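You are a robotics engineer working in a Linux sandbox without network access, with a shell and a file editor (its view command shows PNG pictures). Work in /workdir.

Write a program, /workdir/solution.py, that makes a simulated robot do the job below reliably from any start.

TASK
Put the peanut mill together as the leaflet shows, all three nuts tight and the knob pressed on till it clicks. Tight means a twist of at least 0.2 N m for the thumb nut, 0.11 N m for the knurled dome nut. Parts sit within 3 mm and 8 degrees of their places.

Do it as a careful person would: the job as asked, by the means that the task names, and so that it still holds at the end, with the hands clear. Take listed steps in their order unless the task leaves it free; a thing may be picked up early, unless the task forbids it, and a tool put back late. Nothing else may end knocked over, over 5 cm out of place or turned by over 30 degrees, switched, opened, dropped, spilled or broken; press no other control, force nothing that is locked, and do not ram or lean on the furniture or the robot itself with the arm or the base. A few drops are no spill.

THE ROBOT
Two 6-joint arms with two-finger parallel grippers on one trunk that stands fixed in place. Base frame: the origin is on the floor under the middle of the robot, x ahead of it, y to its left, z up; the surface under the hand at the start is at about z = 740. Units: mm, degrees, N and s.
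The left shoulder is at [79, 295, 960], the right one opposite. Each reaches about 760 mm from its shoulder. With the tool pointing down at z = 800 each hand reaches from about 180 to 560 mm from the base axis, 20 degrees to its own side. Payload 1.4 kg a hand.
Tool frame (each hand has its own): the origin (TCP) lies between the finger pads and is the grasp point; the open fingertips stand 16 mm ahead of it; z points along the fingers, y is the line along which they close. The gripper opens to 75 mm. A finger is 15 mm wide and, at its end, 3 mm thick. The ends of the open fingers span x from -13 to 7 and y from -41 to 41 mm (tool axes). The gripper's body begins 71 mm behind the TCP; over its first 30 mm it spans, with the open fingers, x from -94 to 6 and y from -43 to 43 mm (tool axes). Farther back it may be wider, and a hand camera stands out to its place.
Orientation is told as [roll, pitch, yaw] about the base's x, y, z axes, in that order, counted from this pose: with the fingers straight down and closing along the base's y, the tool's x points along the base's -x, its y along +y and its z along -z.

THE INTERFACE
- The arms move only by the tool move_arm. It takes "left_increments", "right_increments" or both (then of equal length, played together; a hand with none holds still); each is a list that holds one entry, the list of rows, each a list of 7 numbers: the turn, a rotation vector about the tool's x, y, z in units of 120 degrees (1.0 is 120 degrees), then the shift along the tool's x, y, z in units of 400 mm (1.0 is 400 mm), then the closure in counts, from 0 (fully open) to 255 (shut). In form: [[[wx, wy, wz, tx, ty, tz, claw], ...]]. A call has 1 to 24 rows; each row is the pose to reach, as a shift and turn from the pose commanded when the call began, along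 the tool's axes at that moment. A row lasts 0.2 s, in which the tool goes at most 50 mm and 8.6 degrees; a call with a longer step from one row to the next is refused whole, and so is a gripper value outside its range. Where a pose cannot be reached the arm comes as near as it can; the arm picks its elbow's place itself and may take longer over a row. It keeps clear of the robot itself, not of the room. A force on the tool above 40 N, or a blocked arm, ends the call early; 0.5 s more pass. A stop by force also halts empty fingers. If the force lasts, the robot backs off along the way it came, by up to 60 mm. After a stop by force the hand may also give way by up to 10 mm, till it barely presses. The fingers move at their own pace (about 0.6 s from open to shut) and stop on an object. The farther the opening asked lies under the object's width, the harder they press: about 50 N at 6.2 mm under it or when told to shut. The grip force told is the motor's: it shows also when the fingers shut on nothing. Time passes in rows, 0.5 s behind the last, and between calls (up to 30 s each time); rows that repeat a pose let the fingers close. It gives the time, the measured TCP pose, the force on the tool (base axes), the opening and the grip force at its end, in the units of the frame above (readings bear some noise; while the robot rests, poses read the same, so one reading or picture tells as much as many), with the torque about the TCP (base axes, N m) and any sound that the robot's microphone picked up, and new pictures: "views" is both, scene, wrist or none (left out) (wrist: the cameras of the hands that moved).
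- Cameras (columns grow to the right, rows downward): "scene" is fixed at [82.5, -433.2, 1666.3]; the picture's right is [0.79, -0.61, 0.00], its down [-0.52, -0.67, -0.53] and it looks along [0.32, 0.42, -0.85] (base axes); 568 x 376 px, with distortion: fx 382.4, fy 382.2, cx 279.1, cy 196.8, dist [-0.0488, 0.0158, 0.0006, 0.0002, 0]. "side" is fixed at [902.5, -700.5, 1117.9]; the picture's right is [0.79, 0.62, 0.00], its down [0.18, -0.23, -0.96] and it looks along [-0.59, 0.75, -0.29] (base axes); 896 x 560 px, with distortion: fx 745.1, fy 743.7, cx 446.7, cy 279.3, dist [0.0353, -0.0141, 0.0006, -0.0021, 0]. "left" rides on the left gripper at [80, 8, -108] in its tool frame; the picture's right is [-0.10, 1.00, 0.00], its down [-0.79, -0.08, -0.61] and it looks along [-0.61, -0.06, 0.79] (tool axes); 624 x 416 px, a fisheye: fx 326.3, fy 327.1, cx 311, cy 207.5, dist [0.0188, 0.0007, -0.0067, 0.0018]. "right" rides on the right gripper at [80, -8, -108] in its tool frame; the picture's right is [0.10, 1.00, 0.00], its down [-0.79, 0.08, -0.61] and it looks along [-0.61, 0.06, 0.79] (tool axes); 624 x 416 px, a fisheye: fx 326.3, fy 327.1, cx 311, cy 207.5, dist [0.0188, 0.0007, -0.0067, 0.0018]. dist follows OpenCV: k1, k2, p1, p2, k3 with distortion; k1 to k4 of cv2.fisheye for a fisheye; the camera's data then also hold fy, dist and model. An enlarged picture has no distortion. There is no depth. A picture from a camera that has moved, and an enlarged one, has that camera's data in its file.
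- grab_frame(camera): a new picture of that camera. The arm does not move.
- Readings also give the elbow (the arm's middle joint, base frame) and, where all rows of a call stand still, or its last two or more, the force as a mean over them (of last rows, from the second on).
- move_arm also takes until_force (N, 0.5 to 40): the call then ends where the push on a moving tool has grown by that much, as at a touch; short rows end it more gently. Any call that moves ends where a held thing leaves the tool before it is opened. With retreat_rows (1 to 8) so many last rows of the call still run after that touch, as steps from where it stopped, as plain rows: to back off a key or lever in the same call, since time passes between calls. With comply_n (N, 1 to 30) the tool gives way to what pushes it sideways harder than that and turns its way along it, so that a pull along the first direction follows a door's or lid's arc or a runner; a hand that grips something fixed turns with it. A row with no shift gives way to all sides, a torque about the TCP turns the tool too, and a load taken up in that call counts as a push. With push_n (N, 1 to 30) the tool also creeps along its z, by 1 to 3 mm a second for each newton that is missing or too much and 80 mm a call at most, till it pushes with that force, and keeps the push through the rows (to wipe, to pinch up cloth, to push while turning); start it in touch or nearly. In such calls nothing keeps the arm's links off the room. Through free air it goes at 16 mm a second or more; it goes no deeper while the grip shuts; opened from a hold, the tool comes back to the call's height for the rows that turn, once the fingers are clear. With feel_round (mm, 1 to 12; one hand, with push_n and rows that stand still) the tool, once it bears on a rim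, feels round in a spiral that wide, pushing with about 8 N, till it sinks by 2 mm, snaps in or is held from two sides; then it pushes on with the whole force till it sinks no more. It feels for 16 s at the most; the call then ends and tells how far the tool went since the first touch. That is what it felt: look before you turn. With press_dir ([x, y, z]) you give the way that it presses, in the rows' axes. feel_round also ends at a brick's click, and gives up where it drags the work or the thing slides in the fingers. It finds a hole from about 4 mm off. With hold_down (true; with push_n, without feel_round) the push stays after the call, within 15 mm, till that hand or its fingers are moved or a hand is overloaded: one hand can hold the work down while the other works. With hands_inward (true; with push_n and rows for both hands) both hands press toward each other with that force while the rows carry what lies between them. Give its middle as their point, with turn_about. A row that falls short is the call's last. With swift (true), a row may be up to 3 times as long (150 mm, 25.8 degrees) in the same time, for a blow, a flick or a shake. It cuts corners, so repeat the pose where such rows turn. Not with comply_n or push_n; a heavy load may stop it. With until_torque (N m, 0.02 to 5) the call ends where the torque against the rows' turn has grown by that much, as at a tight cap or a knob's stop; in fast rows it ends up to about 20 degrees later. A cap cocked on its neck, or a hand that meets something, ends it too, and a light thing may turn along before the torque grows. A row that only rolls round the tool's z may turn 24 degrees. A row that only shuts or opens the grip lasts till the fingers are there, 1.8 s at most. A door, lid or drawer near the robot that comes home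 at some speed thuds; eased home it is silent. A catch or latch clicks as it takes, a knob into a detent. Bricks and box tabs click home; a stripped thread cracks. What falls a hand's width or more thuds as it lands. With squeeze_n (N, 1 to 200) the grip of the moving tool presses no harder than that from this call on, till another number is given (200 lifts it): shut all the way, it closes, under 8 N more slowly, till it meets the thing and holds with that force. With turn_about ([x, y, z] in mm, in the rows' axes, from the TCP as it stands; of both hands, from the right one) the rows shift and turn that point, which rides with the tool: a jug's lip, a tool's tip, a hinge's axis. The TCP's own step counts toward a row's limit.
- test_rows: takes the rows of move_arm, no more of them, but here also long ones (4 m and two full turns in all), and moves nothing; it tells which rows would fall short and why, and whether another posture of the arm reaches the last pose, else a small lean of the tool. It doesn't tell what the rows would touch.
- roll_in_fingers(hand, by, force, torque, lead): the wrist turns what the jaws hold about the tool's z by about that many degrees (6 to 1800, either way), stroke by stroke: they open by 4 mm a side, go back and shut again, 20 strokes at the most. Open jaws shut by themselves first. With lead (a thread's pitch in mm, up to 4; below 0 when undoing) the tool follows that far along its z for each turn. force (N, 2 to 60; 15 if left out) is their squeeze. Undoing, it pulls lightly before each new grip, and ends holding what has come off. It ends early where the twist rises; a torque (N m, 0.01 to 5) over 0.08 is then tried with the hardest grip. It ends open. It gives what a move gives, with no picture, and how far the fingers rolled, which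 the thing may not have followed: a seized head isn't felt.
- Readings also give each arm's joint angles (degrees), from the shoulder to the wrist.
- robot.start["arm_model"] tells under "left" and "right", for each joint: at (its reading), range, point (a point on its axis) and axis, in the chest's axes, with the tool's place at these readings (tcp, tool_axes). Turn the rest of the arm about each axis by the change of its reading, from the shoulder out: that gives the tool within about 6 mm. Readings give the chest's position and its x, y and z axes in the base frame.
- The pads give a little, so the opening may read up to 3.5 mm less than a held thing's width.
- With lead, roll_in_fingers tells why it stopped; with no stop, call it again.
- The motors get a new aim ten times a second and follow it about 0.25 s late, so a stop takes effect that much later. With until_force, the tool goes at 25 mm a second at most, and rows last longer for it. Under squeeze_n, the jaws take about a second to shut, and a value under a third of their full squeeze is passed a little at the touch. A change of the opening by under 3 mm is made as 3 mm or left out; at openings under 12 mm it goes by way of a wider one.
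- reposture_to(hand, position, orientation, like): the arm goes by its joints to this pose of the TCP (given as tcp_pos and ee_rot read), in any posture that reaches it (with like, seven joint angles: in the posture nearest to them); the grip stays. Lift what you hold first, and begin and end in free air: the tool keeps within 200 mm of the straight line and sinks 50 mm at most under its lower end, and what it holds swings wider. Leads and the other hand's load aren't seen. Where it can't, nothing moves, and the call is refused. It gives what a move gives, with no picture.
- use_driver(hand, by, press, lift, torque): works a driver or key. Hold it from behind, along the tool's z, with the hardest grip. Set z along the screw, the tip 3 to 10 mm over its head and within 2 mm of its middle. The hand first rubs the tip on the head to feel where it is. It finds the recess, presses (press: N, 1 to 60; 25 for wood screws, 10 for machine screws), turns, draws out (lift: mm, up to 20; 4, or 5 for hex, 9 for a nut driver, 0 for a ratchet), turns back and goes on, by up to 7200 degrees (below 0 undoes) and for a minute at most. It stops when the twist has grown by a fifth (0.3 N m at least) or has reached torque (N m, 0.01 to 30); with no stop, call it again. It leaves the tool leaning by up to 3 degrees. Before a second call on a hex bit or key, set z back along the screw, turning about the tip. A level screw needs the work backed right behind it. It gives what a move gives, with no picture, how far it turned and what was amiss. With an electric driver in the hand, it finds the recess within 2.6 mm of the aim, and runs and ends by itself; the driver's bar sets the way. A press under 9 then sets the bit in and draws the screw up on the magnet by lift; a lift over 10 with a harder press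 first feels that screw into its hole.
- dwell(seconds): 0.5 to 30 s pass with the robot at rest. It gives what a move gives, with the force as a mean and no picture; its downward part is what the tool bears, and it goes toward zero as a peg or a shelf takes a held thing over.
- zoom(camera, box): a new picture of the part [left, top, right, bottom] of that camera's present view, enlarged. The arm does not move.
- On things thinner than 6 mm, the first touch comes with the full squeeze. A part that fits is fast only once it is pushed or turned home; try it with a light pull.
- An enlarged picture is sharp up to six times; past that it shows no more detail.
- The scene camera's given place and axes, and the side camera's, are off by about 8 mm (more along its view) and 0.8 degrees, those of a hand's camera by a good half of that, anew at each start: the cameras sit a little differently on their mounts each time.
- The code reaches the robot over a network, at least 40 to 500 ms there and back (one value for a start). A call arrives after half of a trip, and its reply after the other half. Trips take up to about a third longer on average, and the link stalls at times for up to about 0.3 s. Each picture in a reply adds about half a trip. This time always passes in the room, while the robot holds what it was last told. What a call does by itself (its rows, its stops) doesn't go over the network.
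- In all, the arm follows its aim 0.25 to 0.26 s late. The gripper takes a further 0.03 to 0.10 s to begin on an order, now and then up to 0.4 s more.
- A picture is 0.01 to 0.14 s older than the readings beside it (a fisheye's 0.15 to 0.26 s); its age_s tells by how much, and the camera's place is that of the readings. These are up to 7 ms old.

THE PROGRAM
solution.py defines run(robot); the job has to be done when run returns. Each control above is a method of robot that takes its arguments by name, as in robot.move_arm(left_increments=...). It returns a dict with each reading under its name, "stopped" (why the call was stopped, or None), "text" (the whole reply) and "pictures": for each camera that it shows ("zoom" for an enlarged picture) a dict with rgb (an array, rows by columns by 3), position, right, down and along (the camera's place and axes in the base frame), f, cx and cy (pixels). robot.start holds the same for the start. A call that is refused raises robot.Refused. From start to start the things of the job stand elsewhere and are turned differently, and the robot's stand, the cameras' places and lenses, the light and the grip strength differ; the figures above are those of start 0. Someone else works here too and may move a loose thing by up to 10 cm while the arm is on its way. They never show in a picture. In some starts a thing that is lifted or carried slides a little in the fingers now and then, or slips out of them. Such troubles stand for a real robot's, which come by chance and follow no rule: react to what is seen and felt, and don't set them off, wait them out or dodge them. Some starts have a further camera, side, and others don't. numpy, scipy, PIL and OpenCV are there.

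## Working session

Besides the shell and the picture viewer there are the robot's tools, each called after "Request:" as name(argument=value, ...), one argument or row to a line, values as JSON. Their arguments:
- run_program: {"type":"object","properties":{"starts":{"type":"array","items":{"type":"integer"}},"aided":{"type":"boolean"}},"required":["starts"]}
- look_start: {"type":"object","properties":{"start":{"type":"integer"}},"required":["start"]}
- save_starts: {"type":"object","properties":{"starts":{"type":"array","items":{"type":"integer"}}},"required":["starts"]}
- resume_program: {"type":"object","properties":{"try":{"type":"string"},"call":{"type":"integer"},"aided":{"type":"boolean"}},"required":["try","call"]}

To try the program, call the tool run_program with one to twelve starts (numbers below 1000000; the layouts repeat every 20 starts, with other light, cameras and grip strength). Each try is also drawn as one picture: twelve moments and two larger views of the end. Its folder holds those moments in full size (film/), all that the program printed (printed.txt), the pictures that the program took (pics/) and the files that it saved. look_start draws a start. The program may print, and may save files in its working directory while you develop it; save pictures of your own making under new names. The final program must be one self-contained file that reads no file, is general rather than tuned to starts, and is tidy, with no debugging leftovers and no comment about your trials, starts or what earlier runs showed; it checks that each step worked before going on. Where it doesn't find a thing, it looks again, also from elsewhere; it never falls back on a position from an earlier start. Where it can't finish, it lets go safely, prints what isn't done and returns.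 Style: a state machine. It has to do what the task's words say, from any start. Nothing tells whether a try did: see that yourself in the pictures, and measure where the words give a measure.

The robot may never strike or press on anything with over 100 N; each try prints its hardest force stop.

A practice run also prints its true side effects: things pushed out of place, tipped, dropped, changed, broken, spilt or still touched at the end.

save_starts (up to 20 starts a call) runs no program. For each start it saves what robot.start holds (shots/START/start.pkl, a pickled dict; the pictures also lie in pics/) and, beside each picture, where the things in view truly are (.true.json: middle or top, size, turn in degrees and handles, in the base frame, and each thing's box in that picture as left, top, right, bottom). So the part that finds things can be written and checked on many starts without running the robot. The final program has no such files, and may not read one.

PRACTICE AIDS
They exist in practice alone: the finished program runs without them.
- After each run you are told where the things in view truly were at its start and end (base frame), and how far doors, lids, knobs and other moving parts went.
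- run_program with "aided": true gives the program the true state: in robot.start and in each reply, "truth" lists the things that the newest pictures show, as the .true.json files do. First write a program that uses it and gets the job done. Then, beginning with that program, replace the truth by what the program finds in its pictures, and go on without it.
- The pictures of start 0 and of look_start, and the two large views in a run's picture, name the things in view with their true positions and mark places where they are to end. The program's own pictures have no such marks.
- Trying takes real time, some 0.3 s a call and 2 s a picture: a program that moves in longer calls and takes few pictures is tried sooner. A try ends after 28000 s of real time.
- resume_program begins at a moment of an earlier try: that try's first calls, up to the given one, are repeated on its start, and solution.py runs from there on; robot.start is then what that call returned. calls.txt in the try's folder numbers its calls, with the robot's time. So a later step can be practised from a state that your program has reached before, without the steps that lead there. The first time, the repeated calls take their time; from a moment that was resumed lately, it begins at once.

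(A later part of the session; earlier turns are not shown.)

```bash
cd /workdir; python3 -c "
import pickle,cv2,numpy as np
ims=[]
for s in range(20):
    d=pickle.load(open(f'shots/{s}/start.pkl','rb'))
    print(s,d['left_tcp_pos'],d['right_tcp_pos'],[(k,v['rgb'].shape[:2],[int(x) for x in v['position']],v['f'],v['model']) for k,v in d['pictures'].items()])
    ims.append(cv2.resize(d['pictures']['scene']['rgb'],(480,318)))
M=np.vstack([np.hstack(ims[i*4:i*4+4]) for i in range(5)])
cv2.imwrite('m.png',M[:,:,::-1])
"
```

```text
0 [333.1, 213.8, 995.4] [322.2, -90.8, 965.0] [('scene', (376, 568), [82, -433, 1666], 382.4, 'radial'), ('right', (416, 624), [241, -99, 1072], 326.3, 'fisheye'), ('left', (416, 624), [253, 221, 1104], 326.3, 'fisheye'), ('side', (560, 896), [902, -700, 1117], 745.1, 'radial')]
1 [333.1, 211.4, 996.1] [294.9, -413.4, 963.5] [('scene', (376, 568), [1004, -258, 1652], 420.2, 'radial'), ('right', (416, 624), [214, -419, 1070], 326.3, 'fisheye'), ('left', (416, 624), [252, 218, 1104], 326.3, 'fisheye'), ('side', (560, 896), [-585, -2389, 1903], 745.1, 'radial')]
2 [261.4, 466.7, 1004.5] [263.8, -461.8, 965.6] [('scene', (376, 568), [342, -815, 1449], 366.7, 'radial'), ('right', (416, 624), [183, -469, 1073], 326.3, 'fisheye'), ('left', (416, 624), [182, 472, 1113], 326.3, 'fisheye'), ('side', (560, 896), [872, -890, 1152], 706.5, 'radial')]
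3 [297.6, 399.6, 961.2] [208.3, -513.1, 999.4] [('scene', (376, 568), [842, 337, 1687], 393.1, 'radial'), ('right', (416, 624), [127, -519, 1106], 326.3, 'fisheye'), ('left', (416, 624), [218, 406, 1070], 326.3, 'fisheye'), ('side', (560, 896), [-539, -1542, 1338], 745.1, 'radial')]
4 [297.8, 401.6, 963.4] [211.1, -513.0, 965.0] [('scene', (376, 568), [1023, -437, 1648], 437.0, 'radial'), ('right', (416, 624), [130, -519, 1072], 326.3, 'fisheye'), ('left', (416, 624), [218, 407, 1072], 326.3, 'fisheye'), ('side', (560, 896), [230, -1043, 1221], 659.0, 'radial')]
5 [262.0, 459.5, 1009.1] [261.1, -467.0, 1011.8] [('scene', (376, 568), [1016, -474, 1644], 423.0, 'radial'), ('right', (416, 624), [181, -472, 1118], 326.3, 'fisheye'), ('left', (416, 624), [181, 465, 1118], 326.3, 'fisheye'), ('side', (560, 896), [-408, -1495, 1200], 745.1, 'radial')]
6 [265.5, 461.1, 964.0] [348.3, -185.7, 964.9] [('scene', (376, 568), [287, 616, 1678], 424.9, 'radial'), ('right', (416, 624), [269, -193, 1072], 326.3, 'fisheye'), ('left', (416, 624), [185, 467, 1073], 326.3, 'fisheye'), ('side', (560, 896), [500, -953, 1216], 671.8, 'radial')]
7 [292.9, 418.3, 963.2] [334.3, -288.7, 965.2] [('scene', (376, 568), [-48, -1141, 1590], 495.9, 'radial'), ('right', (416, 624), [256, -297, 1073], 326.3, 'fisheye'), ('left', (416, 624), [213, 425, 1072], 326.3, 'fisheye'), ('side', (560, 896), [825, -852, 1317], 658.7, 'radial')]
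8 [320.6, 87.0, 965.6] [366.7, -241.5, 964.8] [('scene', (376, 568), [977, -1124, 1594], 495.9, 'radial'), ('right', (416, 624), [287, -249, 1072], 326.3, 'fisheye'), ('left', (416, 624), [241, 96, 1074], 326.3, 'fisheye'), ('side', (560, 896), [-96, -884, 1261], 745.1, 'radial')]
9 [260.7, 463.6, 991.9] [262.9, -463.4, 963.7] [('scene', (376, 568), [308, -613, 1686], 343.9, 'radial'), ('right', (416, 624), [183, -470, 1071], 326.3, 'fisheye'), ('left', (416, 624), [180, 470, 1100], 326.3, 'fisheye'), ('side', (560, 896), [618, -955, 1197], 633.7, 'radial')]
10 [266.1, 459.0, 1000.6] [257.8, -467.7, 962.9] [('scene', (376, 568), [205, 504, 1703], 442.4, 'radial'), ('right', (416, 624), [176, -474, 1069], 326.3, 'fisheye'), ('left', (416, 624), [186, 466, 1109], 326.3, 'fisheye'), ('side', (560, 896), [633, -932, 1276], 625.0, 'radial')]
11 [269.3, 455.8, 963.7] [257.6, -469.7, 1011.2] [('scene', (376, 568), [138, -529, 1704], 356.1, 'radial'), ('right', (416, 624), [176, -477, 1117], 326.3, 'fisheye'), ('left', (416, 624), [189, 463, 1072], 326.3, 'fisheye'), ('side', (560, 896), [918, -843, 1220], 629.0, 'radial')]
12 [258.4, 469.1, 963.2] [264.3, -457.5, 964.9] [('scene', (376, 568), [309, 528, 1718], 381.9, 'radial'), ('right', (416, 624), [185, -464, 1073], 326.3, 'fisheye'), ('left', (416, 624), [178, 475, 1072], 326.3, 'fisheye'), ('side', (560, 896), [-228, -1119, 1123], 745.1, 'radial')]
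13 [286.3, 172.5, 994.7] [275.8, -438.9, 963.4] [('scene', (376, 568), [963, -35, 1695], 463.0, 'radial'), ('right', (416, 624), [197, -445, 1071], 326.3, 'fisheye'), ('left', (416, 624), [205, 181, 1103], 326.3, 'fisheye'), ('side', (560, 896), [-506, -791, 1400], 745.1, 'radial')]
14 [303.8, 392.1, 962.9] [285.2, -273.0, 965.2] [('scene', (376, 568), [970, 512, 1404], 451.9, 'radial'), ('right', (416, 624), [204, -281, 1072], 326.3, 'fisheye'), ('left', (416, 624), [224, 398, 1072], 326.3, 'fisheye'), ('side', (560, 896), [66, -1349, 1206], 745.1, 'radial')]
15 [257.7, 472.5, 964.3] [267.8, -458.0, 963.7] [('scene', (376, 568), [312, 640, 1668], 358.8, 'radial'), ('right', (416, 624), [188, -464, 1070], 326.3, 'fisheye'), ('left', (416, 624), [177, 478, 1073], 326.3, 'fisheye'), ('side', (560, 896), [345, -913, 1223], 645.6, 'radial')]
16 [263.4, 462.4, 963.9] [261.3, -465.4, 964.0] [('scene', (376, 568), [290, 627, 1634], 367.1, 'radial'), ('right', (416, 624), [182, -472, 1071], 326.3, 'fisheye'), ('left', (416, 624), [183, 469, 1071], 326.3, 'fisheye'), ('side', (560, 896), [985, -877, 1067], 745.1, 'radial')]
17 [267.0, 454.9, 962.7] [254.8, -468.7, 1018.6] [('scene', (376, 568), [336, 571, 1677], 375.6, 'radial'), ('right', (416, 624), [174, -475, 1125], 326.3, 'fisheye'), ('left', (416, 624), [188, 461, 1071], 326.3, 'fisheye'), ('side', (560, 896), [-21, -822, 1118], 745.1, 'radial')]
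18 [278.0, 443.2, 962.7] [247.1, -485.0, 964.9] [('scene', (376, 568), [1011, -1012, 1591], 495.9, 'radial'), ('right', (416, 624), [166, -491, 1071], 326.3, 'fisheye'), ('left', (416, 624), [197, 448, 1071], 326.3, 'fisheye'), ('side', (560, 896), [-489, -831, 1269], 745.1, 'radial')]
19 [267.3, 456.1, 963.7] [256.2, -470.5, 963.1] [('scene', (376, 568), [959, 441, 1607], 396.3, 'radial'), ('right', (416, 624), [175, -476, 1070], 326.3, 'fisheye'), ('left', (416, 624), [187, 462, 1072], 326.3, 'fisheye'), ('side', (560, 896), [184, -922, 1075], 727.3, 'radial')]
```

View /workdir/m.png

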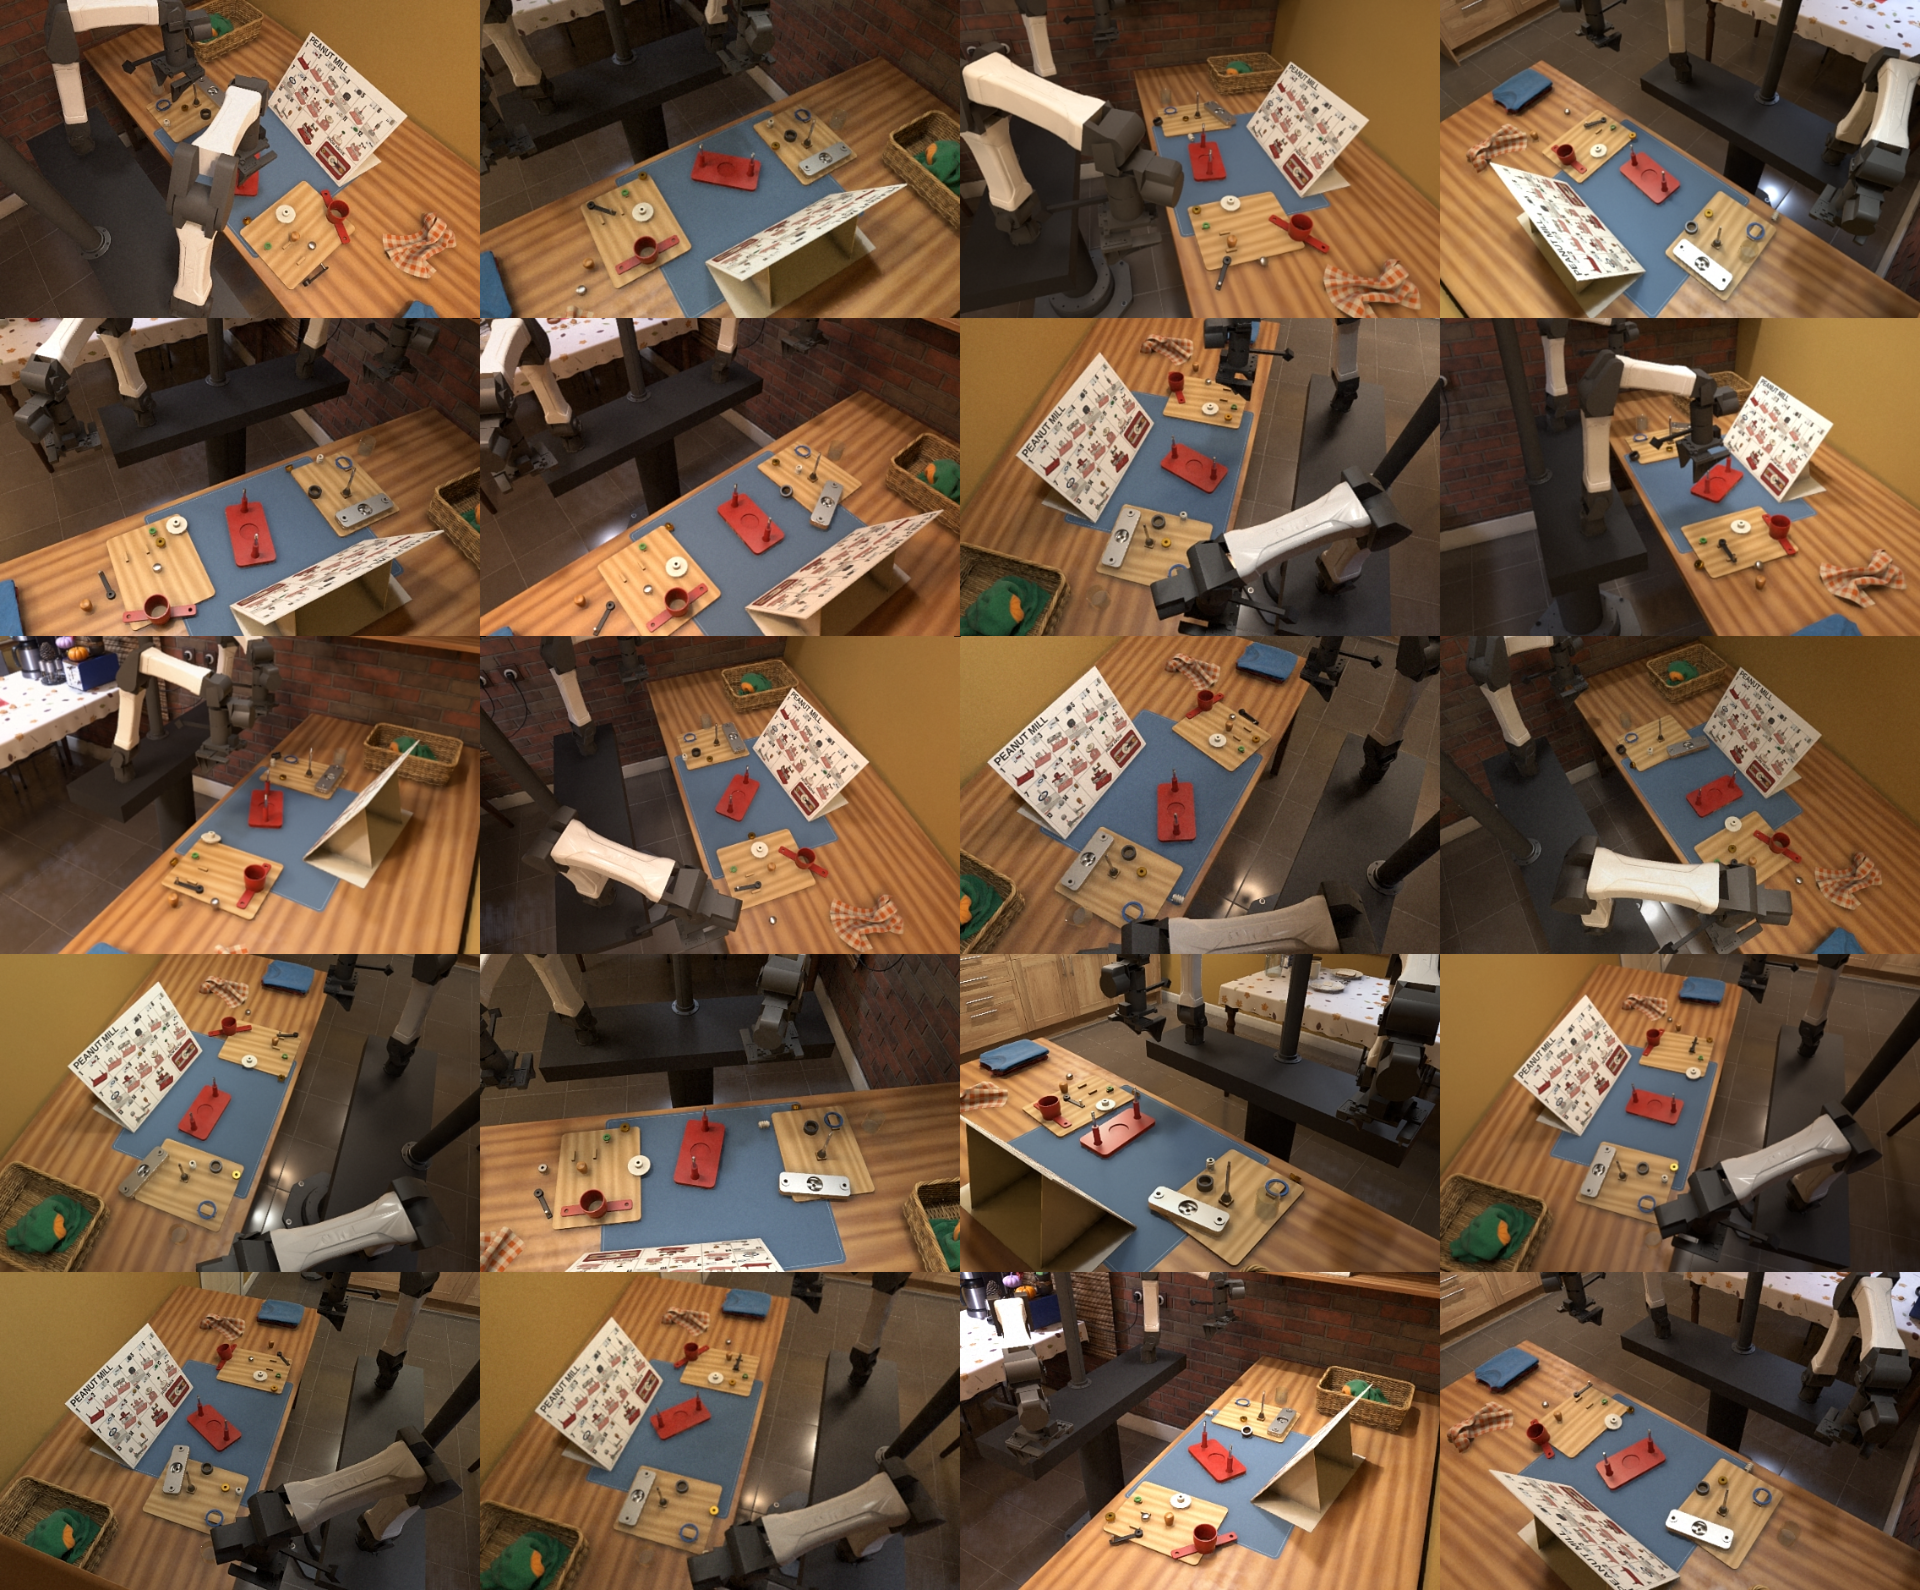

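```bash
cd /workdir; cat > solution.py <<'E'
import numpy as np, cv2, os, sys, time
def run(robot):
    print(os.getcwd(), sys.version, os.cpu_count())
    print([m for m in dir(robot) if not m.startswith('_')])
    for i,b in enumerate([[30,20,200,240],[60,20,160,110],[30,90,130,180],[100,60,200,150],[80,140,180,240]]):
        r=robot.zoom(camera='scene',box=b)
        p=r['pictures']['zoom']
        print(r['text'][:300] if i==0 else '',{k:(v if k!='rgb' else v.shape) for k,v in p.items()})
    r=robot.zoom(camera='left',box=[200,100,400,300])
    p=r['pictures']['zoom']
    print(r['text'],{k:(v if k!='rgb' else v.shape) for k,v in p.items()})
    r=robot.zoom(camera='left',box=[0,0,624,416])
    p=r['pictures']['zoom']
    print(r['text'],{k:(v if k!='rgb' else v.shape) for k,v in p.items()})
    r=robot.grab_frame(camera='left')
    print(r['text'], list(r))
    r=robot.move_arm(left_increments=[[[0,0,0,0,0,0.05,0]]])
    print(r['text'], list(r))
E
```

```text
(no output)
```

Request:
run_program(
  starts=[10],
  aided=true,
)

```text
start 10: the program ran to its end; ended at 3 s after 9 calls; force stops 0; side effects: none; picture: runs/003_start10/film.png
truly, at the start (base frame, mm): mill stand middle [530.0, 18.0, 798.0], turned -59.0 degrees; catch cup middle [585.0, 411.0, 771.0], turned -85.0 degrees; mill deck middle [660.0, 275.0, 761.0], turned -90.0 degrees; burr ring middle [575.0, 203.0, 759.0], turned -90.0 degrees; burr shaft middle [580.0, 270.0, 809.0], turned -90.0 degrees; feed auger middle [392.0, 249.0, 750.0], turned 96.0 degrees; seal ring middle [475.0, 337.0, 760.0], turned -90.0 degrees; mill hopper middle [659.0, -425.0, 774.0], turned -109.0 degrees; hopper lid middle [542.0, -290.0, 761.0], turned -11.0 degrees;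 crank spacer middle [455.0, -290.0, 760.0], turned -105.0 degrees; mill crank middle [496.0, -443.0, 753.0], turned 162.0 degrees; thumb nut middle [513.0, 234.0, 756.0], turned 89.0 degrees; thumb nut middle [429.0, -355.0, 756.0], turned -44.0 degrees; knurled dome nut middle [545.0, -414.0, 758.0], turned -105.0 degrees; crank knob middle [533.0, -359.0, 768.0], turned 33.0 degrees; crank board middle [551.0, -338.0, 749.0], turned -105.0 degrees
truly, at the end (base frame, mm): mill stand middle [530.0, 18.0, 798.0], turned -59.0 degrees; catch cup middle [585.0, 411.0, 771.0], turned -85.0 degrees; mill deck middle [660.0, 275.0, 761.0], turned -90.0 degrees; burr ring middle [575.0, 203.0, 759.0], turned -90.0 degrees; burr shaft middle [580.0, 270.0, 809.0], turned -90.0 degrees; feed auger middle [392.0, 249.0, 750.0], turned 96.0 degrees; seal ring middle [475.0, 337.0, 760.0], turned -90.0 degrees; mill hopper middle [659.0, -425.0, 774.0], turned -109.0 degrees; hopper lid middle [542.0, -290.0, 761.0], turned -11.0 degrees; crank spacer middle [455.0, -290.0, 760.0], turned -105.0 degrees; mill crank middle [496.0, -443.0, 753.0], turned 162.0 degrees; thumb nut middle [513.0, 234.0, 756.0], turned 89.0 degrees; thumb nut middle [429.0, -355.0, 756.0], turned -44.0 degrees; knurled dome nut middle [545.0, -414.0, 758.0], turned -105.0 degrees; crank knob middle [533.0, -359.0, 768.0], turned 33.0 degrees; crank board middle [551.0, -338.0, 749.0], turned -105.0 degrees
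 0.    ]), 'down': array([-0.3927,  0.743 , -0.542 ]), 'along': array([ 0.2532, -0.4792, -0.8404]), 'f': 1813.9, 'cx': 1110.9, 'cy': 446.0, 'age_s': 0.038, 'rgb': (377, 568, 3)}
 {'position': array([ 205.2,  504.5, 1703.5]), 'right': array([-0.8841, -0.4673,  0.    ]), 'down': array([-0.3927,  0.743 , -0.542 ]), 'along': array([ 0.2532, -0.4792, -0.8404]), 'f': 1815.5, 'cx': 818.6, 'cy': 569.1, 'age_s': 0.041, 'rgb': (377, 568, 3)}
 {'position': array([ 205.2,  504.5, 1703.5]), 'right': array([-0.8841, -0.4673,  0.    ]), 'down': array([-0.3927,  0.743 , -0.542 ]), 'along': array([ 0.2532, -0.4792, -0.8404]), 'f': 1647.8, 'cx': 843.8, 'cy': 214.0, 'age_s': 0.073, 'rgb': (377, 568, 3)}
2.92 times; it has an f, cx and cy of its own {'position': array([ 186.4,  466.2, 1109.6]), 'right': array([0.0946, 0.9954, 0.0153]), 'down': array([ 0.7851, -0.084 ,  0.6136]), 'along': array([ 0.612 , -0.0461, -0.7895]), 'f': 951.4, 'cx': 348.4, 'cy': 336.7, 'age_s': 0.209, 'rgb': (624, 624, 3)}
0.45 times; it has an f, cx and cy of its own {'position': array([ 186.4,  466.2, 1109.6]), 'right': array([0.0946, 0.9954, 0.0153]), 'down': array([ 0.7851, -0.084 ,  0.6136]), 'along': array([ 0.612 , -0.0461, -0.7895]), 'f': 145.5, 'cx': 311.8, 'cy': 311.8, 'age_s': 0.198, 'rgb': (624, 624, 3)}
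taken ['stopped', 'text', 'taken', 'truth', 'pictures']
time_s: 3.1
left_tcp_pos: [266.8, 459.8, 981.4]
left_ee_rot: [0.9, -0.2, 0.2]
left_contact_force: [3.4, 2.0, 2.7]
left_moment: [-0.02, 0.08, -0.01]
left_opening: 75.1
left_grasp_force: 0.0
left_joint angles: [-32.2, 4.9, 0.0, 99.2, 75.3, 90.6, -32.0]
left_elbow: [95.9, 323.1, 1222.8]
right_tcp_pos: [257.8, -467.8, 962.9]
right_ee_rot: [-0.7, 0.1, -0.1]
right_contact_force: [0.1, -1.1, 0.1]
right_moment: [-0.01, -0.01, -0.02]
right_opening: 75.1
right_grasp_force: 0.1
right_joint angles: [-34.4, 4.6, 0.0, 103.6, 71.4, 90.6, -34.4]
right_elbow: [94.0, -323.0, 1223.1]
left joints allow a turn about the tool's z of: [80.0, -160.0]
chest position: [0.1, 0.1, 960.1]
chest axes: [[1.0, 0.0, 0.0], [0.0, 1.0, 0.0], [0.0, 0.0, 1.0]] ['stopped', 'text', 'time_s', 'left_tcp_pos', 'left_ee_rot', 'left_contact_force', 'left_moment', 'left_opening', 'left_grasp_force', 'left_joint angles', 'left_elbow', 'right_tcp_pos', 'right_ee_rot', 'right_contact_force', 'right_moment', 'right_opening', 'right_grasp_force', 'right_joint angles', 'right_elbow', "left joints allow a turn about the tool's z of", 'chest position', 'chest axes', 'truth', 'pictures']
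```

```bash
cd /workdir; ls -R runs/003_start10; head -c 1500 runs/003_start10/printed.txt; cat runs/003_start10/calls.txt
```

```text
runs/003_start10:
calls.txt
film
film.png
pics
printed.txt
solution.py

runs/003_start10/film:
00_0s.png
01_0s.png
02_0s.png
03_0s.png
04_0s.png
05_0s.png
06_3s.png
07_3s.png
08_3s.png
09_3s.png
10_3s.png
11_3s.png

runs/003_start10/pics:
000_left.json
000_left.png
000_right.json
000_right.png
000_scene.json
000_scene.png
000_side.json
000_side.png
001_zoom.json
001_zoom.png
002_zoom.json
002_zoom.png
003_zoom.json
003_zoom.png
004_zoom.json
004_zoom.png
005_zoom.json
005_zoom.png
006_zoom.json
006_zoom.png
007_zoom.json
007_zoom.png
008_left.json
008_left.png
/workdir/runs/003_start10 3.13.15 (main, Aug  5 2026, 12:25:43) [GCC 15.3.0] 2
['Refused', 'start']
1.68 times; it has an f, cx and cy of its own {'position': array([ 205.2,  504.5, 1703.5]), 'right': array([-0.8841, -0.4673,  0.    ]), 'down': array([-0.3927,  0.743 , -0.542 ]), 'along': array([ 0.2532, -0.4792, -0.8404]), 'f': 741.6, 'cx': 511.2, 'cy': 303.0, 'age_s': 0.034, 'rgb': (377, 568, 3)}
 {'position': array([ 205.2,  504.5, 1703.5]), 'right': array([-0.8841, -0.4673,  0.    ]), 'down': array([-0.3927,  0.743 , -0.542 ]), 'along': array([ 0.2532, -0.4792, -0.8404]), 'f': 1792.2, 'cx': 978.7, 'cy': 730.4, 'age_s': 0.046, 'rgb': (377, 568, 3)}
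 {'position': array([ 205.2,  504.5, 1703.5]), 'right': array([-0.8841, -0.4673,  0.    ]), 'down': array([-0.3927,  0.743 , -0.542 ]), 'along': array([ 0.2532, -0.4792, -0.8404]), 'f': 1813.9, 'cx': 1110.9, 'cy': 446.0, 'age_s': 0.038, 'rgb': (377, 568, 3)}
 {'position': array([ 205.2,  504.5, 1703.5]), 'right': array([-0.8841, -0.4673,  0.    ]), 'down': array([-0.3927,  0.743 , -0.542 ]), 'along': array([ 0.2532, -0.4792, -0.8404]), 'f': 1815.5, 'cx': 818.6, 'cy': 569.1, 'age_s': 0.041, 'rgb': (377, 568, 3)}
 {'position': array([ 205.2,  504.5, 1703.5]), 'right': array([-0.8841, -0.4673,  0.    ]), 'down': array([-0.3927,  0.743 , -0.542 ]), 'along': array([ 0.2532, -0.4792, -0.8404]), 'f': 1647.8, 'cx': 843.8, 'cy': 214.0, 'age_s': 0.073, 'rgb': (377, 568, 3)}
2.92 times; it has an f, cx and cy of its own {'position': array(1 0.1 s zoom
2 0.4 s zoom
3 0.7 s zoom
4 0.9 s zoom
5 1.2 s zoom
6 1.5 s zoom
7 1.8 s zoom
8 2.1 s grab_frame
9 3.1 s move_arm
```

```bash
cd /workdir; python3 -c "
import cv2,numpy as np
I=[cv2.imread(f'runs/003_start10/pics/00{i}_zoom.png') for i in (2,3,4,5)]
M=np.vstack([np.hstack(I[:2]),np.hstack(I[2:])])
cv2.imwrite('m.png',cv2.resize(M,None,fx=1.5,fy=1.5,interpolation=cv2.INTER_CUBIC))"
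```

```text
(no output)
```

View /workdir/m.png

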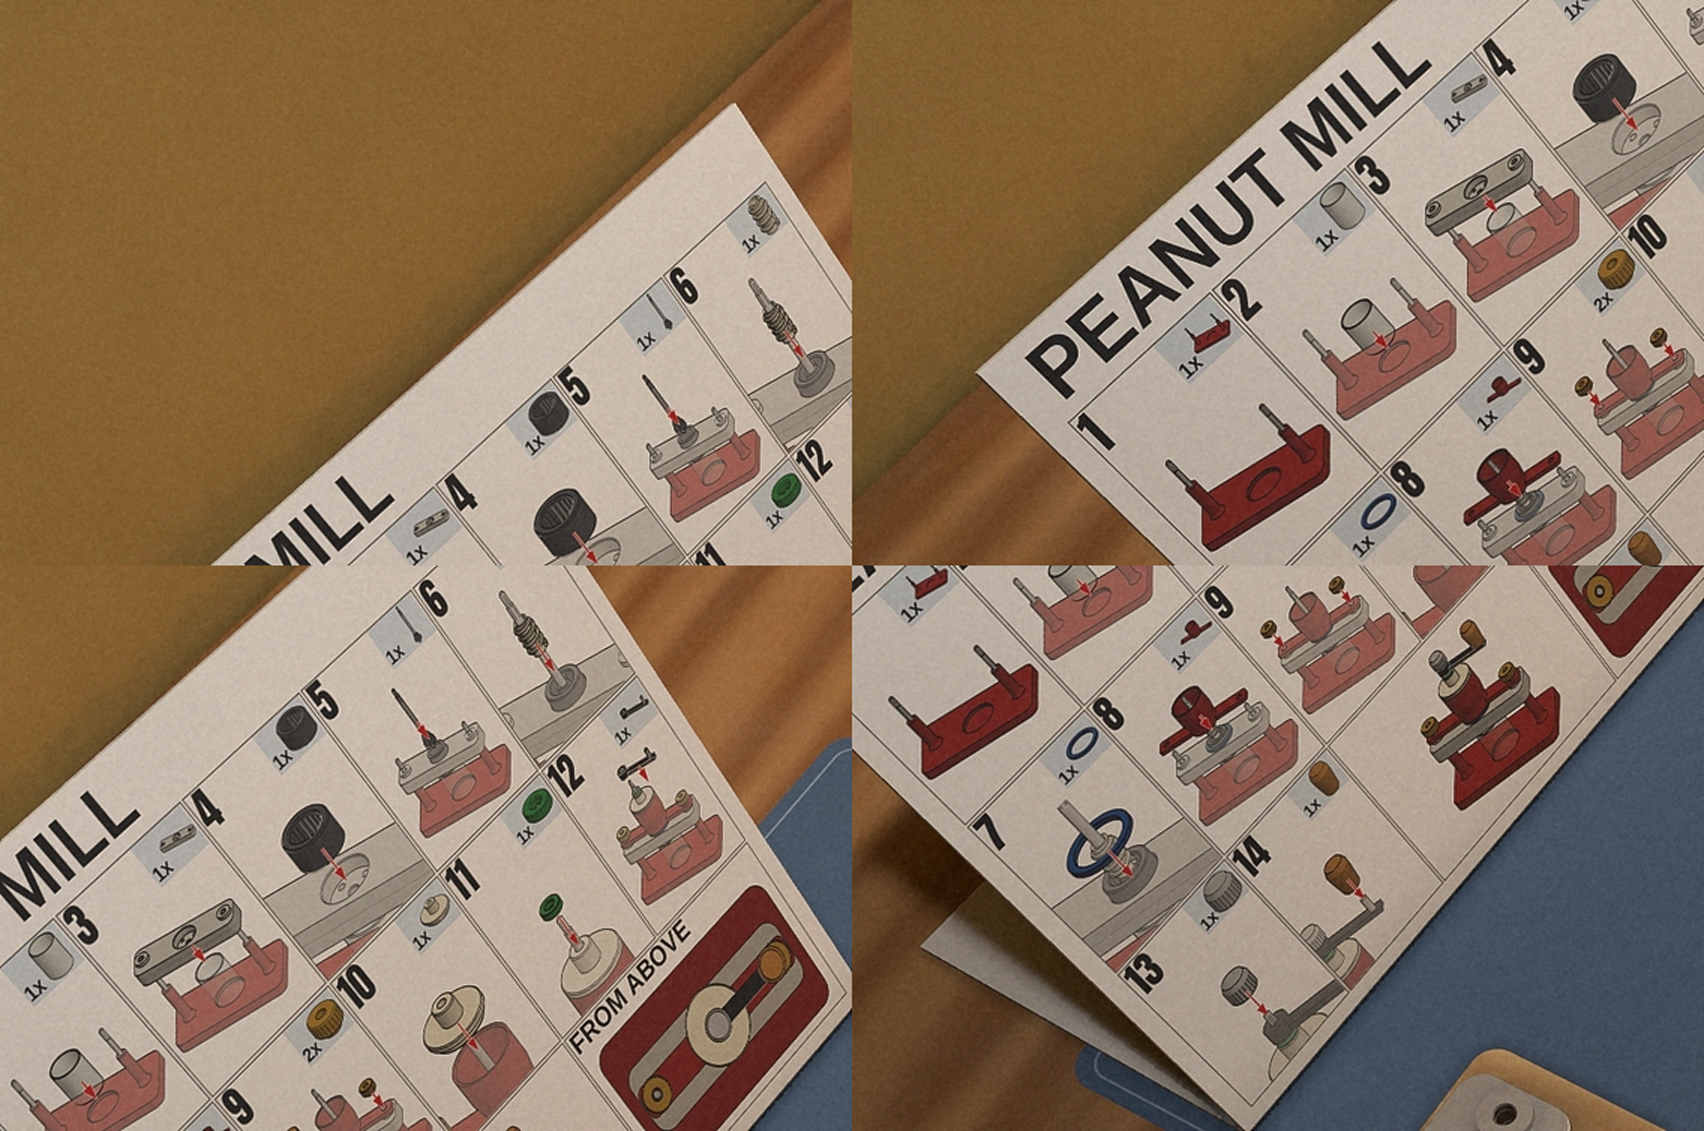

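```bash
mkdir -p /workdir/dev; cd /workdir; cat > dev/kin.py <<'E'
import numpy as np, cv2
from scipy.spatial.transform import Rotation as Rot
DOWN = np.diag([-1.0, 1.0, -1.0])
SIDE = {"left": 1.0, "right": -1.0}
UPPER, FORE, FORE_BEND = 264.0, np.hypot(245, 60), np.arctan2(60, 245)
WRIST, HAND, HAND_OFF = 74.0, 166.6, 44.0
Q_LO = np.radians([-148, -88, 2, -88, -88, -118]); Q_HI = np.radians([148, 118, 175, 88, 88, 118])
def rot(v): return cv2.Rodrigues(np.asarray(v, float))[0]
def rotvec(R): return Rot.from_matrix(R).as_rotvec()
def rx(a): c,s=np.cos(a),np.sin(a); return np.array([[1,0,0],[0,c,-s],[0,s,c]])
def ry(a): c,s=np.cos(a),np.sin(a); return np.array([[c,0,s],[0,1,0],[-s,0,c]])
def rz(a): c,s=np.cos(a),np.sin(a); return np.array([[c,-s,0],[s,c,0],[0,0,1]])
def pose(R=np.eye(3), p=(0,0,0)):
    T=np.eye(4); T[:3,:3]=R; T[:3,3]=p; return T
def inv(T): return pose(T[:3,:3].T, -T[:3,:3].T@T[:3,3])
def fk(hand, q):
    A=rz(q[0]); p=np.array([60,300*SIDE[hand],960.0])+A[:,0]*20
    p=p+A@ry(q[1])[:,2]*UPPER+A@ry(q[1]+q[2]-FORE_BEND)[:,2]*FORE
    B=A@ry(q[1]+q[2]+q[3]); p=p+B[:,2]*WRIST
    R=B@rx(q[4])@rz(q[5])
    return pose(R,p+R@[HAND_OFF,0,HAND])
def ik(hand,T):
    R=T[:3,:3]; w=T[:3,3]-R@[HAND_OFF,0,HAND]-[60,300*SIDE[hand],960.0]
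    q0=np.arctan2(w[1],w[0]); M=rz(-q0)@R
    q4=-np.arcsin(np.clip(M[1,2],-1,1)); pitch=np.arctan2(M[0,2],M[2,2])%(2*np.pi); q5=np.arctan2(M[1,0],M[1,1])
    r=np.hypot(w[0],w[1])-20-WRIST*np.sin(pitch); z=w[2]-WRIST*np.cos(pitch)
    c=(r*r+z*z-UPPER**2-FORE**2)/(2*UPPER*FORE)
    if abs(c)>1: return None
    b=np.arccos(c); q1=np.arctan2(r,z)-np.arctan2(FORE*np.sin(b),UPPER+FORE*np.cos(b))
    return np.array([q0,q1,b+FORE_BEND,pitch-q1-b-FORE_BEND,q4,q5])
def read_pose(r,hand):
    return pose(Rot.from_euler('xyz',r[hand+'_ee_rot'],degrees=True).as_matrix()@DOWN, r[hand+'_tcp_pos'])
def read_q(r,hand):
    a=np.array(r[hand+'_joint angles']); s=SIDE[hand]
    return np.radians([-s*a[0],a[1],a[3],a[4],-s*(a[5]-90),-s*a[6]])
def tool(p,yaw=0,tilt=0):
    return pose(rz(np.radians(yaw))@ry(-np.radians(tilt))@DOWN,p)
def cam_pose(p): return pose(np.array([p['right'],p['down'],p['along']]).T,p['position'])
E
python3 -c "
import sys; sys.path.insert(0,'dev')
from kin import *
import pickle
np.set_printoptions(precision=3,suppress=True,linewidth=150)
for h in ('left','right'):
  C=[]
  for s in range(20):
    d=pickle.load(open(f'shots/{s}/start.pkl','rb'))
    T=read_pose(d,h); m=d['arm_model'][h]
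    q=read_q({h+'_joint angles':m['at']},h)
    F=fk(h,q)
    if s<5: print(h,np.degrees(ik(h,T)-q),F[:3,3]-[0,0,960]-m['tcp'],np.abs(F[:3,:3].T-m['tool_axes']).max())
    C.append(inv(T)@cam_pose(d['pictures'][h]))
  np.set_printoptions(precision=5)
  print(np.mean(C,0),np.std(C,0)[:3,3])
  np.set_printoptions(precision=3)
"
```

```text
left [ 0.026 -0.105  0.025  0.027  0.014  0.016] [ 0.039  0.03  -0.319] 8.931580926154013e-05
left [-0.003  0.04  -0.127  0.084 -0.047 -0.033] [ 0.009 -0.047 -0.331] 0.00012601776861959876
left [ 0.015  0.032 -0.085  0.078 -0.055  0.008] [ 0.014 -0.002 -0.259] 9.364821694935973e-05
left [-0.01  -0.    -0.041  0.04   0.019  0.031] [ 0.048  0.065 -0.273] 0.00014672924487621822
left [ 0.023  0.031 -0.102  0.114  0.001  0.064] [-0.043  0.064 -0.326] 0.00011729085030517472
[[  -0.09735   -0.787     -0.60923   79.7499 ]
 [   0.99524   -0.07672   -0.05996    7.87227]
 [   0.00045   -0.61215    0.79074 -108.87256]
 [   0.         0.         0.         1.     ]] [0.4655  0.66606 0.29666]
right [-0.023  0.008 -0.078  0.082 -0.031 -0.053] [-0.017 -0.019 -0.316] 0.00011658748768626163
right [-0.025  0.024 -0.109  0.088 -0.02  -0.016] [ 0.011  0.007 -0.257] 0.00010570448667917296
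right [ 0.014 -0.034 -0.032  0.04  -0.036  0.012] [ 0.027 -0.061 -0.27 ] 8.431119578529965e-05
right [-0.012  0.094 -0.138  0.108  0.001  0.018] [-0.052  0.031 -0.304] 9.305717992817361e-05
right [ 0.021 -0.013 -0.051  0.058  0.035 -0.019] [ 0.007  0.015 -0.302] 0.00012196087891462376
[[   0.09755   -0.78705   -0.60915   79.87113]
 [   0.99526    0.07743    0.05935   -7.86447]
 [   0.00045   -0.61202    0.79085 -107.21312]
 [   0.         0.         0.         1.     ]] [0.70142 0.46754 0.33827]
```

```bash
cd /workdir; sed -i 's/74.0, 166.6, 44.0/74.0, 166.3, 44.0/' dev/kin.py; cat > dev/exp.py <<'E'
from kin import *
import pickle, time
np.set_printoptions(precision=2,suppress=True,linewidth=170)
def project(p,X,T=None):
    T=cam_pose(p) if T is None else T
    c=(np.atleast_2d(X)-T[:3,3])@T[:3,:3]
    if p.get('model')=='fisheye':
        r=np.hypot(c[:,0],c[:,1])+1e-9; t=np.arctan2(r,c[:,2]); k=p['dist']; t2=t*t
        s=t*(1+t2*(k[0]+t2*(k[1]+t2*(k[2]+t2*k[3]))))/r; x,y=c[:,0]*s,c[:,1]*s
    else:
        x,y=c[:,0]/c[:,2],c[:,1]/c[:,2]
        if 'dist' in p:
            k1,k2,p1,p2,k3=p['dist']; r2=x*x+y*y; g=1+r2*(k1+r2*(k2+r2*k3))
            x,y=x*g+2*p1*x*y+p2*(r2+2*x*x),y*g+p1*(r2+2*y*y)+2*p2*x*y
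    return np.c_[p['f']*x+p['cx'],p.get('fy',p['f'])*y+p['cy']]
class Rob:
    def __init__(s,robot):
        s.robot=robot; s.r=robot.start; s.log=[]
        s.cmd={h:read_pose(s.r,h) for h in SIDE}
        if s.r['time_s']==0:
            for h in SIDE: s.cmd[h][:3,:3]=DOWN
        s.claw={h:0 for h in SIDE}
    def rows(s,h,Ts,**kw):
        for i in range(0,len(Ts),24):
            C=inv(s.cmd[h]); rows=[]
            for T in Ts[i:i+24]:
                D=C@T; rows.append([*map(float,rotvec(D[:3,:3])/np.radians(120)),*map(float,D[:3,3]/400),s.claw[h]])
            s.r=s.robot.move_arm(**{h+'_increments':[rows]},**kw)
            s.cmd[h]=Ts[i:i+24][-1]
            s.log.append(dict(kind='move',hand=h,cmd=s.cmd[h],r={k:v for k,v in s.r.items() if k!='pictures'}))
            if s.r['stopped']: print('STOP',s.r['stopped']); return s.r
        return s.r
    def goq(s,h,T,step=(35,7),**kw):
        a,b=ik(h,s.cmd[h]),ik(h,T)
        for n in range(1,200):
            Ts=[fk(h,a+(b-a)*i/n) for i in range(n+1)]
            D=[inv(A)@B for A,B in zip(Ts,Ts[1:])]
            if max(np.linalg.norm(d[:3,3]) for d in D)<step[0] and max(np.linalg.norm(rotvec(d[:3,:3])) for d in D)<np.radians(step[1]): break
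        return s.rows(h,Ts[1:],**kw)
    def go(s,h,T,step=(25,6),**kw):
        A=s.cmd[h]; w=rotvec(A[:3,:3].T@T[:3,:3]); d=T[:3,3]-A[:3,3]
        n=int(max(np.linalg.norm(d)/step[0],np.degrees(np.linalg.norm(w))/step[1]))+1
        return s.rows(h,[pose(A[:3,:3]@rot(w*i/n),A[:3,3]+d*i/n) for i in range(1,n+1)],**kw)
    def keep(s,r,cam,key,tag):
        p=dict(r['pictures'][key]); p.update(kind='pic',cam=cam,tag=tag,truth=r.get('truth'),r={k:v for k,v in s.r.items() if k not in('pictures','truth')})
        s.log.append(p); return p
    def grab(s,cam,tag=''): return s.keep(s.robot.grab_frame(camera=cam),cam,cam,tag)
    def zoom(s,cam,box,tag=''): return s.keep(s.robot.zoom(camera=cam,box=[int(round(b)) for b in box]),cam,'zoom',tag)
    def save(s): pickle.dump(s.log,open('log.pkl','wb'))
def okq(q,m=4): return q is not None and np.all(q>Q_LO+np.radians(m)) and np.all(q<Q_HI-np.radians(m)) and q[2]>np.radians(28)
E
cat > solution.py <<'E'
import sys; sys.path.insert(0,'/workdir/dev')
from exp import *
def run(robot):
    R=Rob(robot)
    print(robot.start['truth'])
    r=robot.zoom(camera='left',box=[200,100,400,300]); print(r['truth'], r.get('taken'))
E
```

```text
(no output)
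```

Request:
run_program(
  starts=[13],
  aided=true,
)

```text
start 13: the program ran to its end; ended at 0 s after 1 calls; force stops 0; side effects: none; picture: runs/004_start13/film.png
truly, at the start (base frame, mm): mill stand middle [427.0, -1.0, 798.0], turned -16.0 degrees; catch cup middle [395.0, 497.0, 767.0], turned 24.0 degrees; mill deck middle [564.0, 280.0, 761.0], turned -101.0 degrees; burr ring middle [389.0, 317.0, 759.0], turned -111.0 degrees; burr shaft middle [477.0, 324.0, 809.0], turned -89.0 degrees; feed auger middle [357.0, 189.0, 750.0], turned 1.0 degrees; seal ring middle [371.0, 389.0, 760.0], turned -89.0 degrees; mill hopper middle [557.0, -275.0, 774.0], turned -90.0 degrees; hopper lid middle [451.0, -167.0, 761.0], turned 176.0 degrees; crank spacer middle [355.0, -255.0, 760.0], turned -90.0 degrees; mill crank middle [528.0, -413.0, 751.0], turned 28.0 degrees; thumb nut middle [308.0, 295.0, 751.0], turned 20.0 degrees; thumb nut middle [327.0, -205.0, 756.0], turned 87.0 degrees; knurled dome nut middle [429.0, -424.0, 749.0], turned -77.0 degrees; crank knob middle [447.0, -314.0, 768.0], turned 123.0 degrees; crank board middle [460.0, -275.0, 749.0], turned -90.0 degrees
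truly, at the end (base frame, mm): mill stand middle [427.0, -1.0, 798.0], turned -16.0 degrees; catch cup middle [395.0, 497.0, 767.0], turned 24.0 degrees; mill deck middle [564.0, 280.0, 761.0], turned -101.0 degrees; burr ring middle [389.0, 317.0, 759.0], turned -111.0 degrees; burr shaft middle [477.0, 324.0, 809.0], turned -89.0 degrees; feed auger middle [357.0, 189.0, 750.0], turned 1.0 degrees; seal ring middle [371.0, 389.0, 760.0], turned -89.0 degrees; mill hopper middle [557.0, -275.0, 774.0], turned -90.0 degrees; hopper lid middle [451.0, -167.0, 761.0], turned 176.0 degrees; crank spacer middle [355.0, -255.0, 760.0], turned -90.0 degrees; mill crank middle [528.0, -413.0, 751.0], turned 28.0 degrees; thumb nut middle [308.0, 295.0, 751.0], turned 20.0 degrees; thumb nut middle [327.0, -205.0, 756.0], turned 87.0 degrees; knurled dome nut middle [429.0, -424.0, 749.0], turned -77.0 degrees; crank knob middle [447.0, -314.0, 768.0], turned 123.0 degrees; crank board middle [460.0, -275.0, 749.0], turned -90.0 degrees
 768.0], 'size': [27.0, 27.0, 37.0], 'yaw': 123.0, 'tilt': 0, 'foot_top_z': [749.0, 786.0]}, {'name': 'crank board', 'centre': [460.0, -275.0, 749.0], 'size': [220.0, 280.0, 18.0], 'yaw': -90.0, 'tilt': 0, 'foot_top_z': [740.0, 758.0]}]
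[{'name': 'mill stand', 'centre': [427.0, -1.0, 798.0], 'size': [200.0, 110.0, 116.0], 'yaw': -16.0, 'tilt': 0, 'foot_top_z': [740.0, 856.0]}, {'name': 'catch cup', 'centre': [395.0, 497.0, 767.0], 'size': [52.0, 52.0, 54.0], 'yaw': 24.0, 'tilt': 0, 'foot_top_z': [740.0, 794.0]}, {'name': 'mill deck', 'centre': [564.0, 280.0, 761.0], 'size': [180.0, 56.0, 24.0], 'yaw': -101.0, 'tilt': 0, 'foot_top_z': [749.0, 773.0]}, {'name': 'burr ring', 'centre': [389.0, 317.0, 759.0], 'size': [40.0, 40.0, 20.0], 'yaw': -111.0, 'tilt': 0, 'foot_top_z': [749.0, 769.0]}, {'name': 'burr shaft', 'centre': [477.0, 324.0, 809.0], 'size': [25.0, 25.0, 121.0], 'yaw': -89.0, 'tilt': 0, 'foot_top_z': [749.0, 870.0]}, {'name': 'feed auger', 'centre': [357.0, 189.0, 750.0], 'size': [21.0, 20.0, 30.0], 'yaw': 1.0, 'tilt': 90, 'foot_top_z': [737.0, 763.0]}, {'name': 'seal ring', 'centre': [371.0, 389.0, 760.0], 'size': [54.0, 54.0, 4.0], 'yaw': -89.0, 'tilt': 0, 'foot_top_z': [758.0, 762.0]}, {'name': 'mill hopper', 'centre': [557.0, -275.0, 774.0], 'size': [178.0, 61.0, 51.0], 'yaw': -90.0, 'tilt': 0, 'foot_top_z': [749.0, 800.0]}, {'name': 'hopper lid', 'centre': [451.0, -167.0, 761.0], 'size': [60.0, 60.0, 24.0], 'yaw': 176.0, 'tilt': 0, 'foot_top_z': [749.0, 773.0]}, {'name': 'crank spacer', 'centre': [355.0, -255.0, 760.0], 'size': [20.0, 20.0, 5.0], 'yaw': -90.0, 'tilt': 0, 'foot_top_z': [758.0, 763.0]}, {'name': 'mill crank', 'centre': [528.0, -413.0, 751.0], 'size': [88.0, 23.0, 23.0], 'yaw': 28.0, 'tilt': 0, 'foot_top_z': [740.0, 763.0]}, {'name': 'thumb nut', 'centre': [308.0, 295.0, 751.0], 'size': [27.0, 27.0, 15.0], 'yaw': 20.0, 'tilt': 42, 'foot_top_z': [734.0, 767.0]}, {'name': 'thumb nut', 'centre': [327.0, -205.0, 756.0], 'size': [27.0, 27.0, 15.0], 'yaw': 87.0, 'tilt': 0, 'foot_top_z':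 [749.0, 764.0]}, {'name': 'knurled dome nut', 'centre': [429.0, -424.0, 749.0], 'size': [24.0, 24.0, 18.0], 'yaw': -77.0, 'tilt': 180, 'foot_top_z': [740.0, 758.0]}, {'name': 'crank knob', 'centre': [447.0, -314.0, 768.0], 'size': [27.0, 27.0, 37.0], 'yaw': 123.0, 'tilt': 0, 'foot_top_z': [749.0, 786.0]}, {'name': 'crank board', 'centre': [460.0, -275.0, 749.0], 'size': [220.0, 280.0, 18.0], 'yaw': -90.0, 'tilt': 0, 'foot_top_z': [740.0, 758.0]}] None
```

```bash
cd /workdir; cat >> dev/exp.py <<'E'
def view_pose(h,mount,X,dist,zen,az,off=28):
    """camera sees X from zenith angle zen, heading az; X lies off degrees from the tool's z"""
    d=rz(np.radians(az))@np.array([np.sin(np.radians(zen)),0,-np.cos(np.radians(zen))])
    T=tool((0,0,0),az,zen-off); T[:3,3]=np.asarray(X)-d*dist-T[:3,:3]@mount[:3,3]
    return T
def zoom_at(R,h,full,X,rad,tag):
    u=project(full,X)[0]; r=max(52,full['f']*rad/np.linalg.norm(X-full['position']))
    b=np.array([u[0]-r,u[1]-r,u[0]+r,u[1]+r]); b[[0,2]]=np.clip(b[[0,2]],0,624); b[[1,3]]=np.clip(b[[1,3]],0,416)
    return R.zoom(h,b,tag)
E
cat > solution.py <<'E'
import sys; sys.path.insert(0,'/workdir/dev')
from exp import *
def run(robot):
    R=Rob(robot); t0=time.time()
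    mount={h:inv(read_pose(R.r,h))@cam_pose(R.r['pictures'][h]) for h in SIDE}
    home=dict(R.cmd)
    for h in SIDE:
      for t in robot.start['truth']:
        X=np.array(t['centre'])
        if 'board' in t['name'] or (X[1]*SIDE[h]<0 and t['name']!='mill stand'): continue
        az0=np.degrees(np.arctan2(X[1]-300*SIDE[h],X[0]-60))
        for zen,daz,off in ((12,0,20),(40,-50,28),(40,50,28),(58,0,34)):
            for dist in range(200,460,10):
                T=view_pose(h,mount[h],X,dist,zen,az0+daz,off)
                if T[2,3]>905 and (T@mount[h])[2,3]>925 and okq(ik(h,T)): break
            else: print('no view',t['name'],zen,daz); continue
            R.goq(h,T); R.r=robot.dwell(seconds=0.5)
            f=R.grab(h,t['name']); zoom_at(R,h,f,X,max(t['size'])*0.55+18,t['name'])
      R.goq(h,home[h])
    R.save(); print(time.time()-t0)
E
```

```text
(no output)
```

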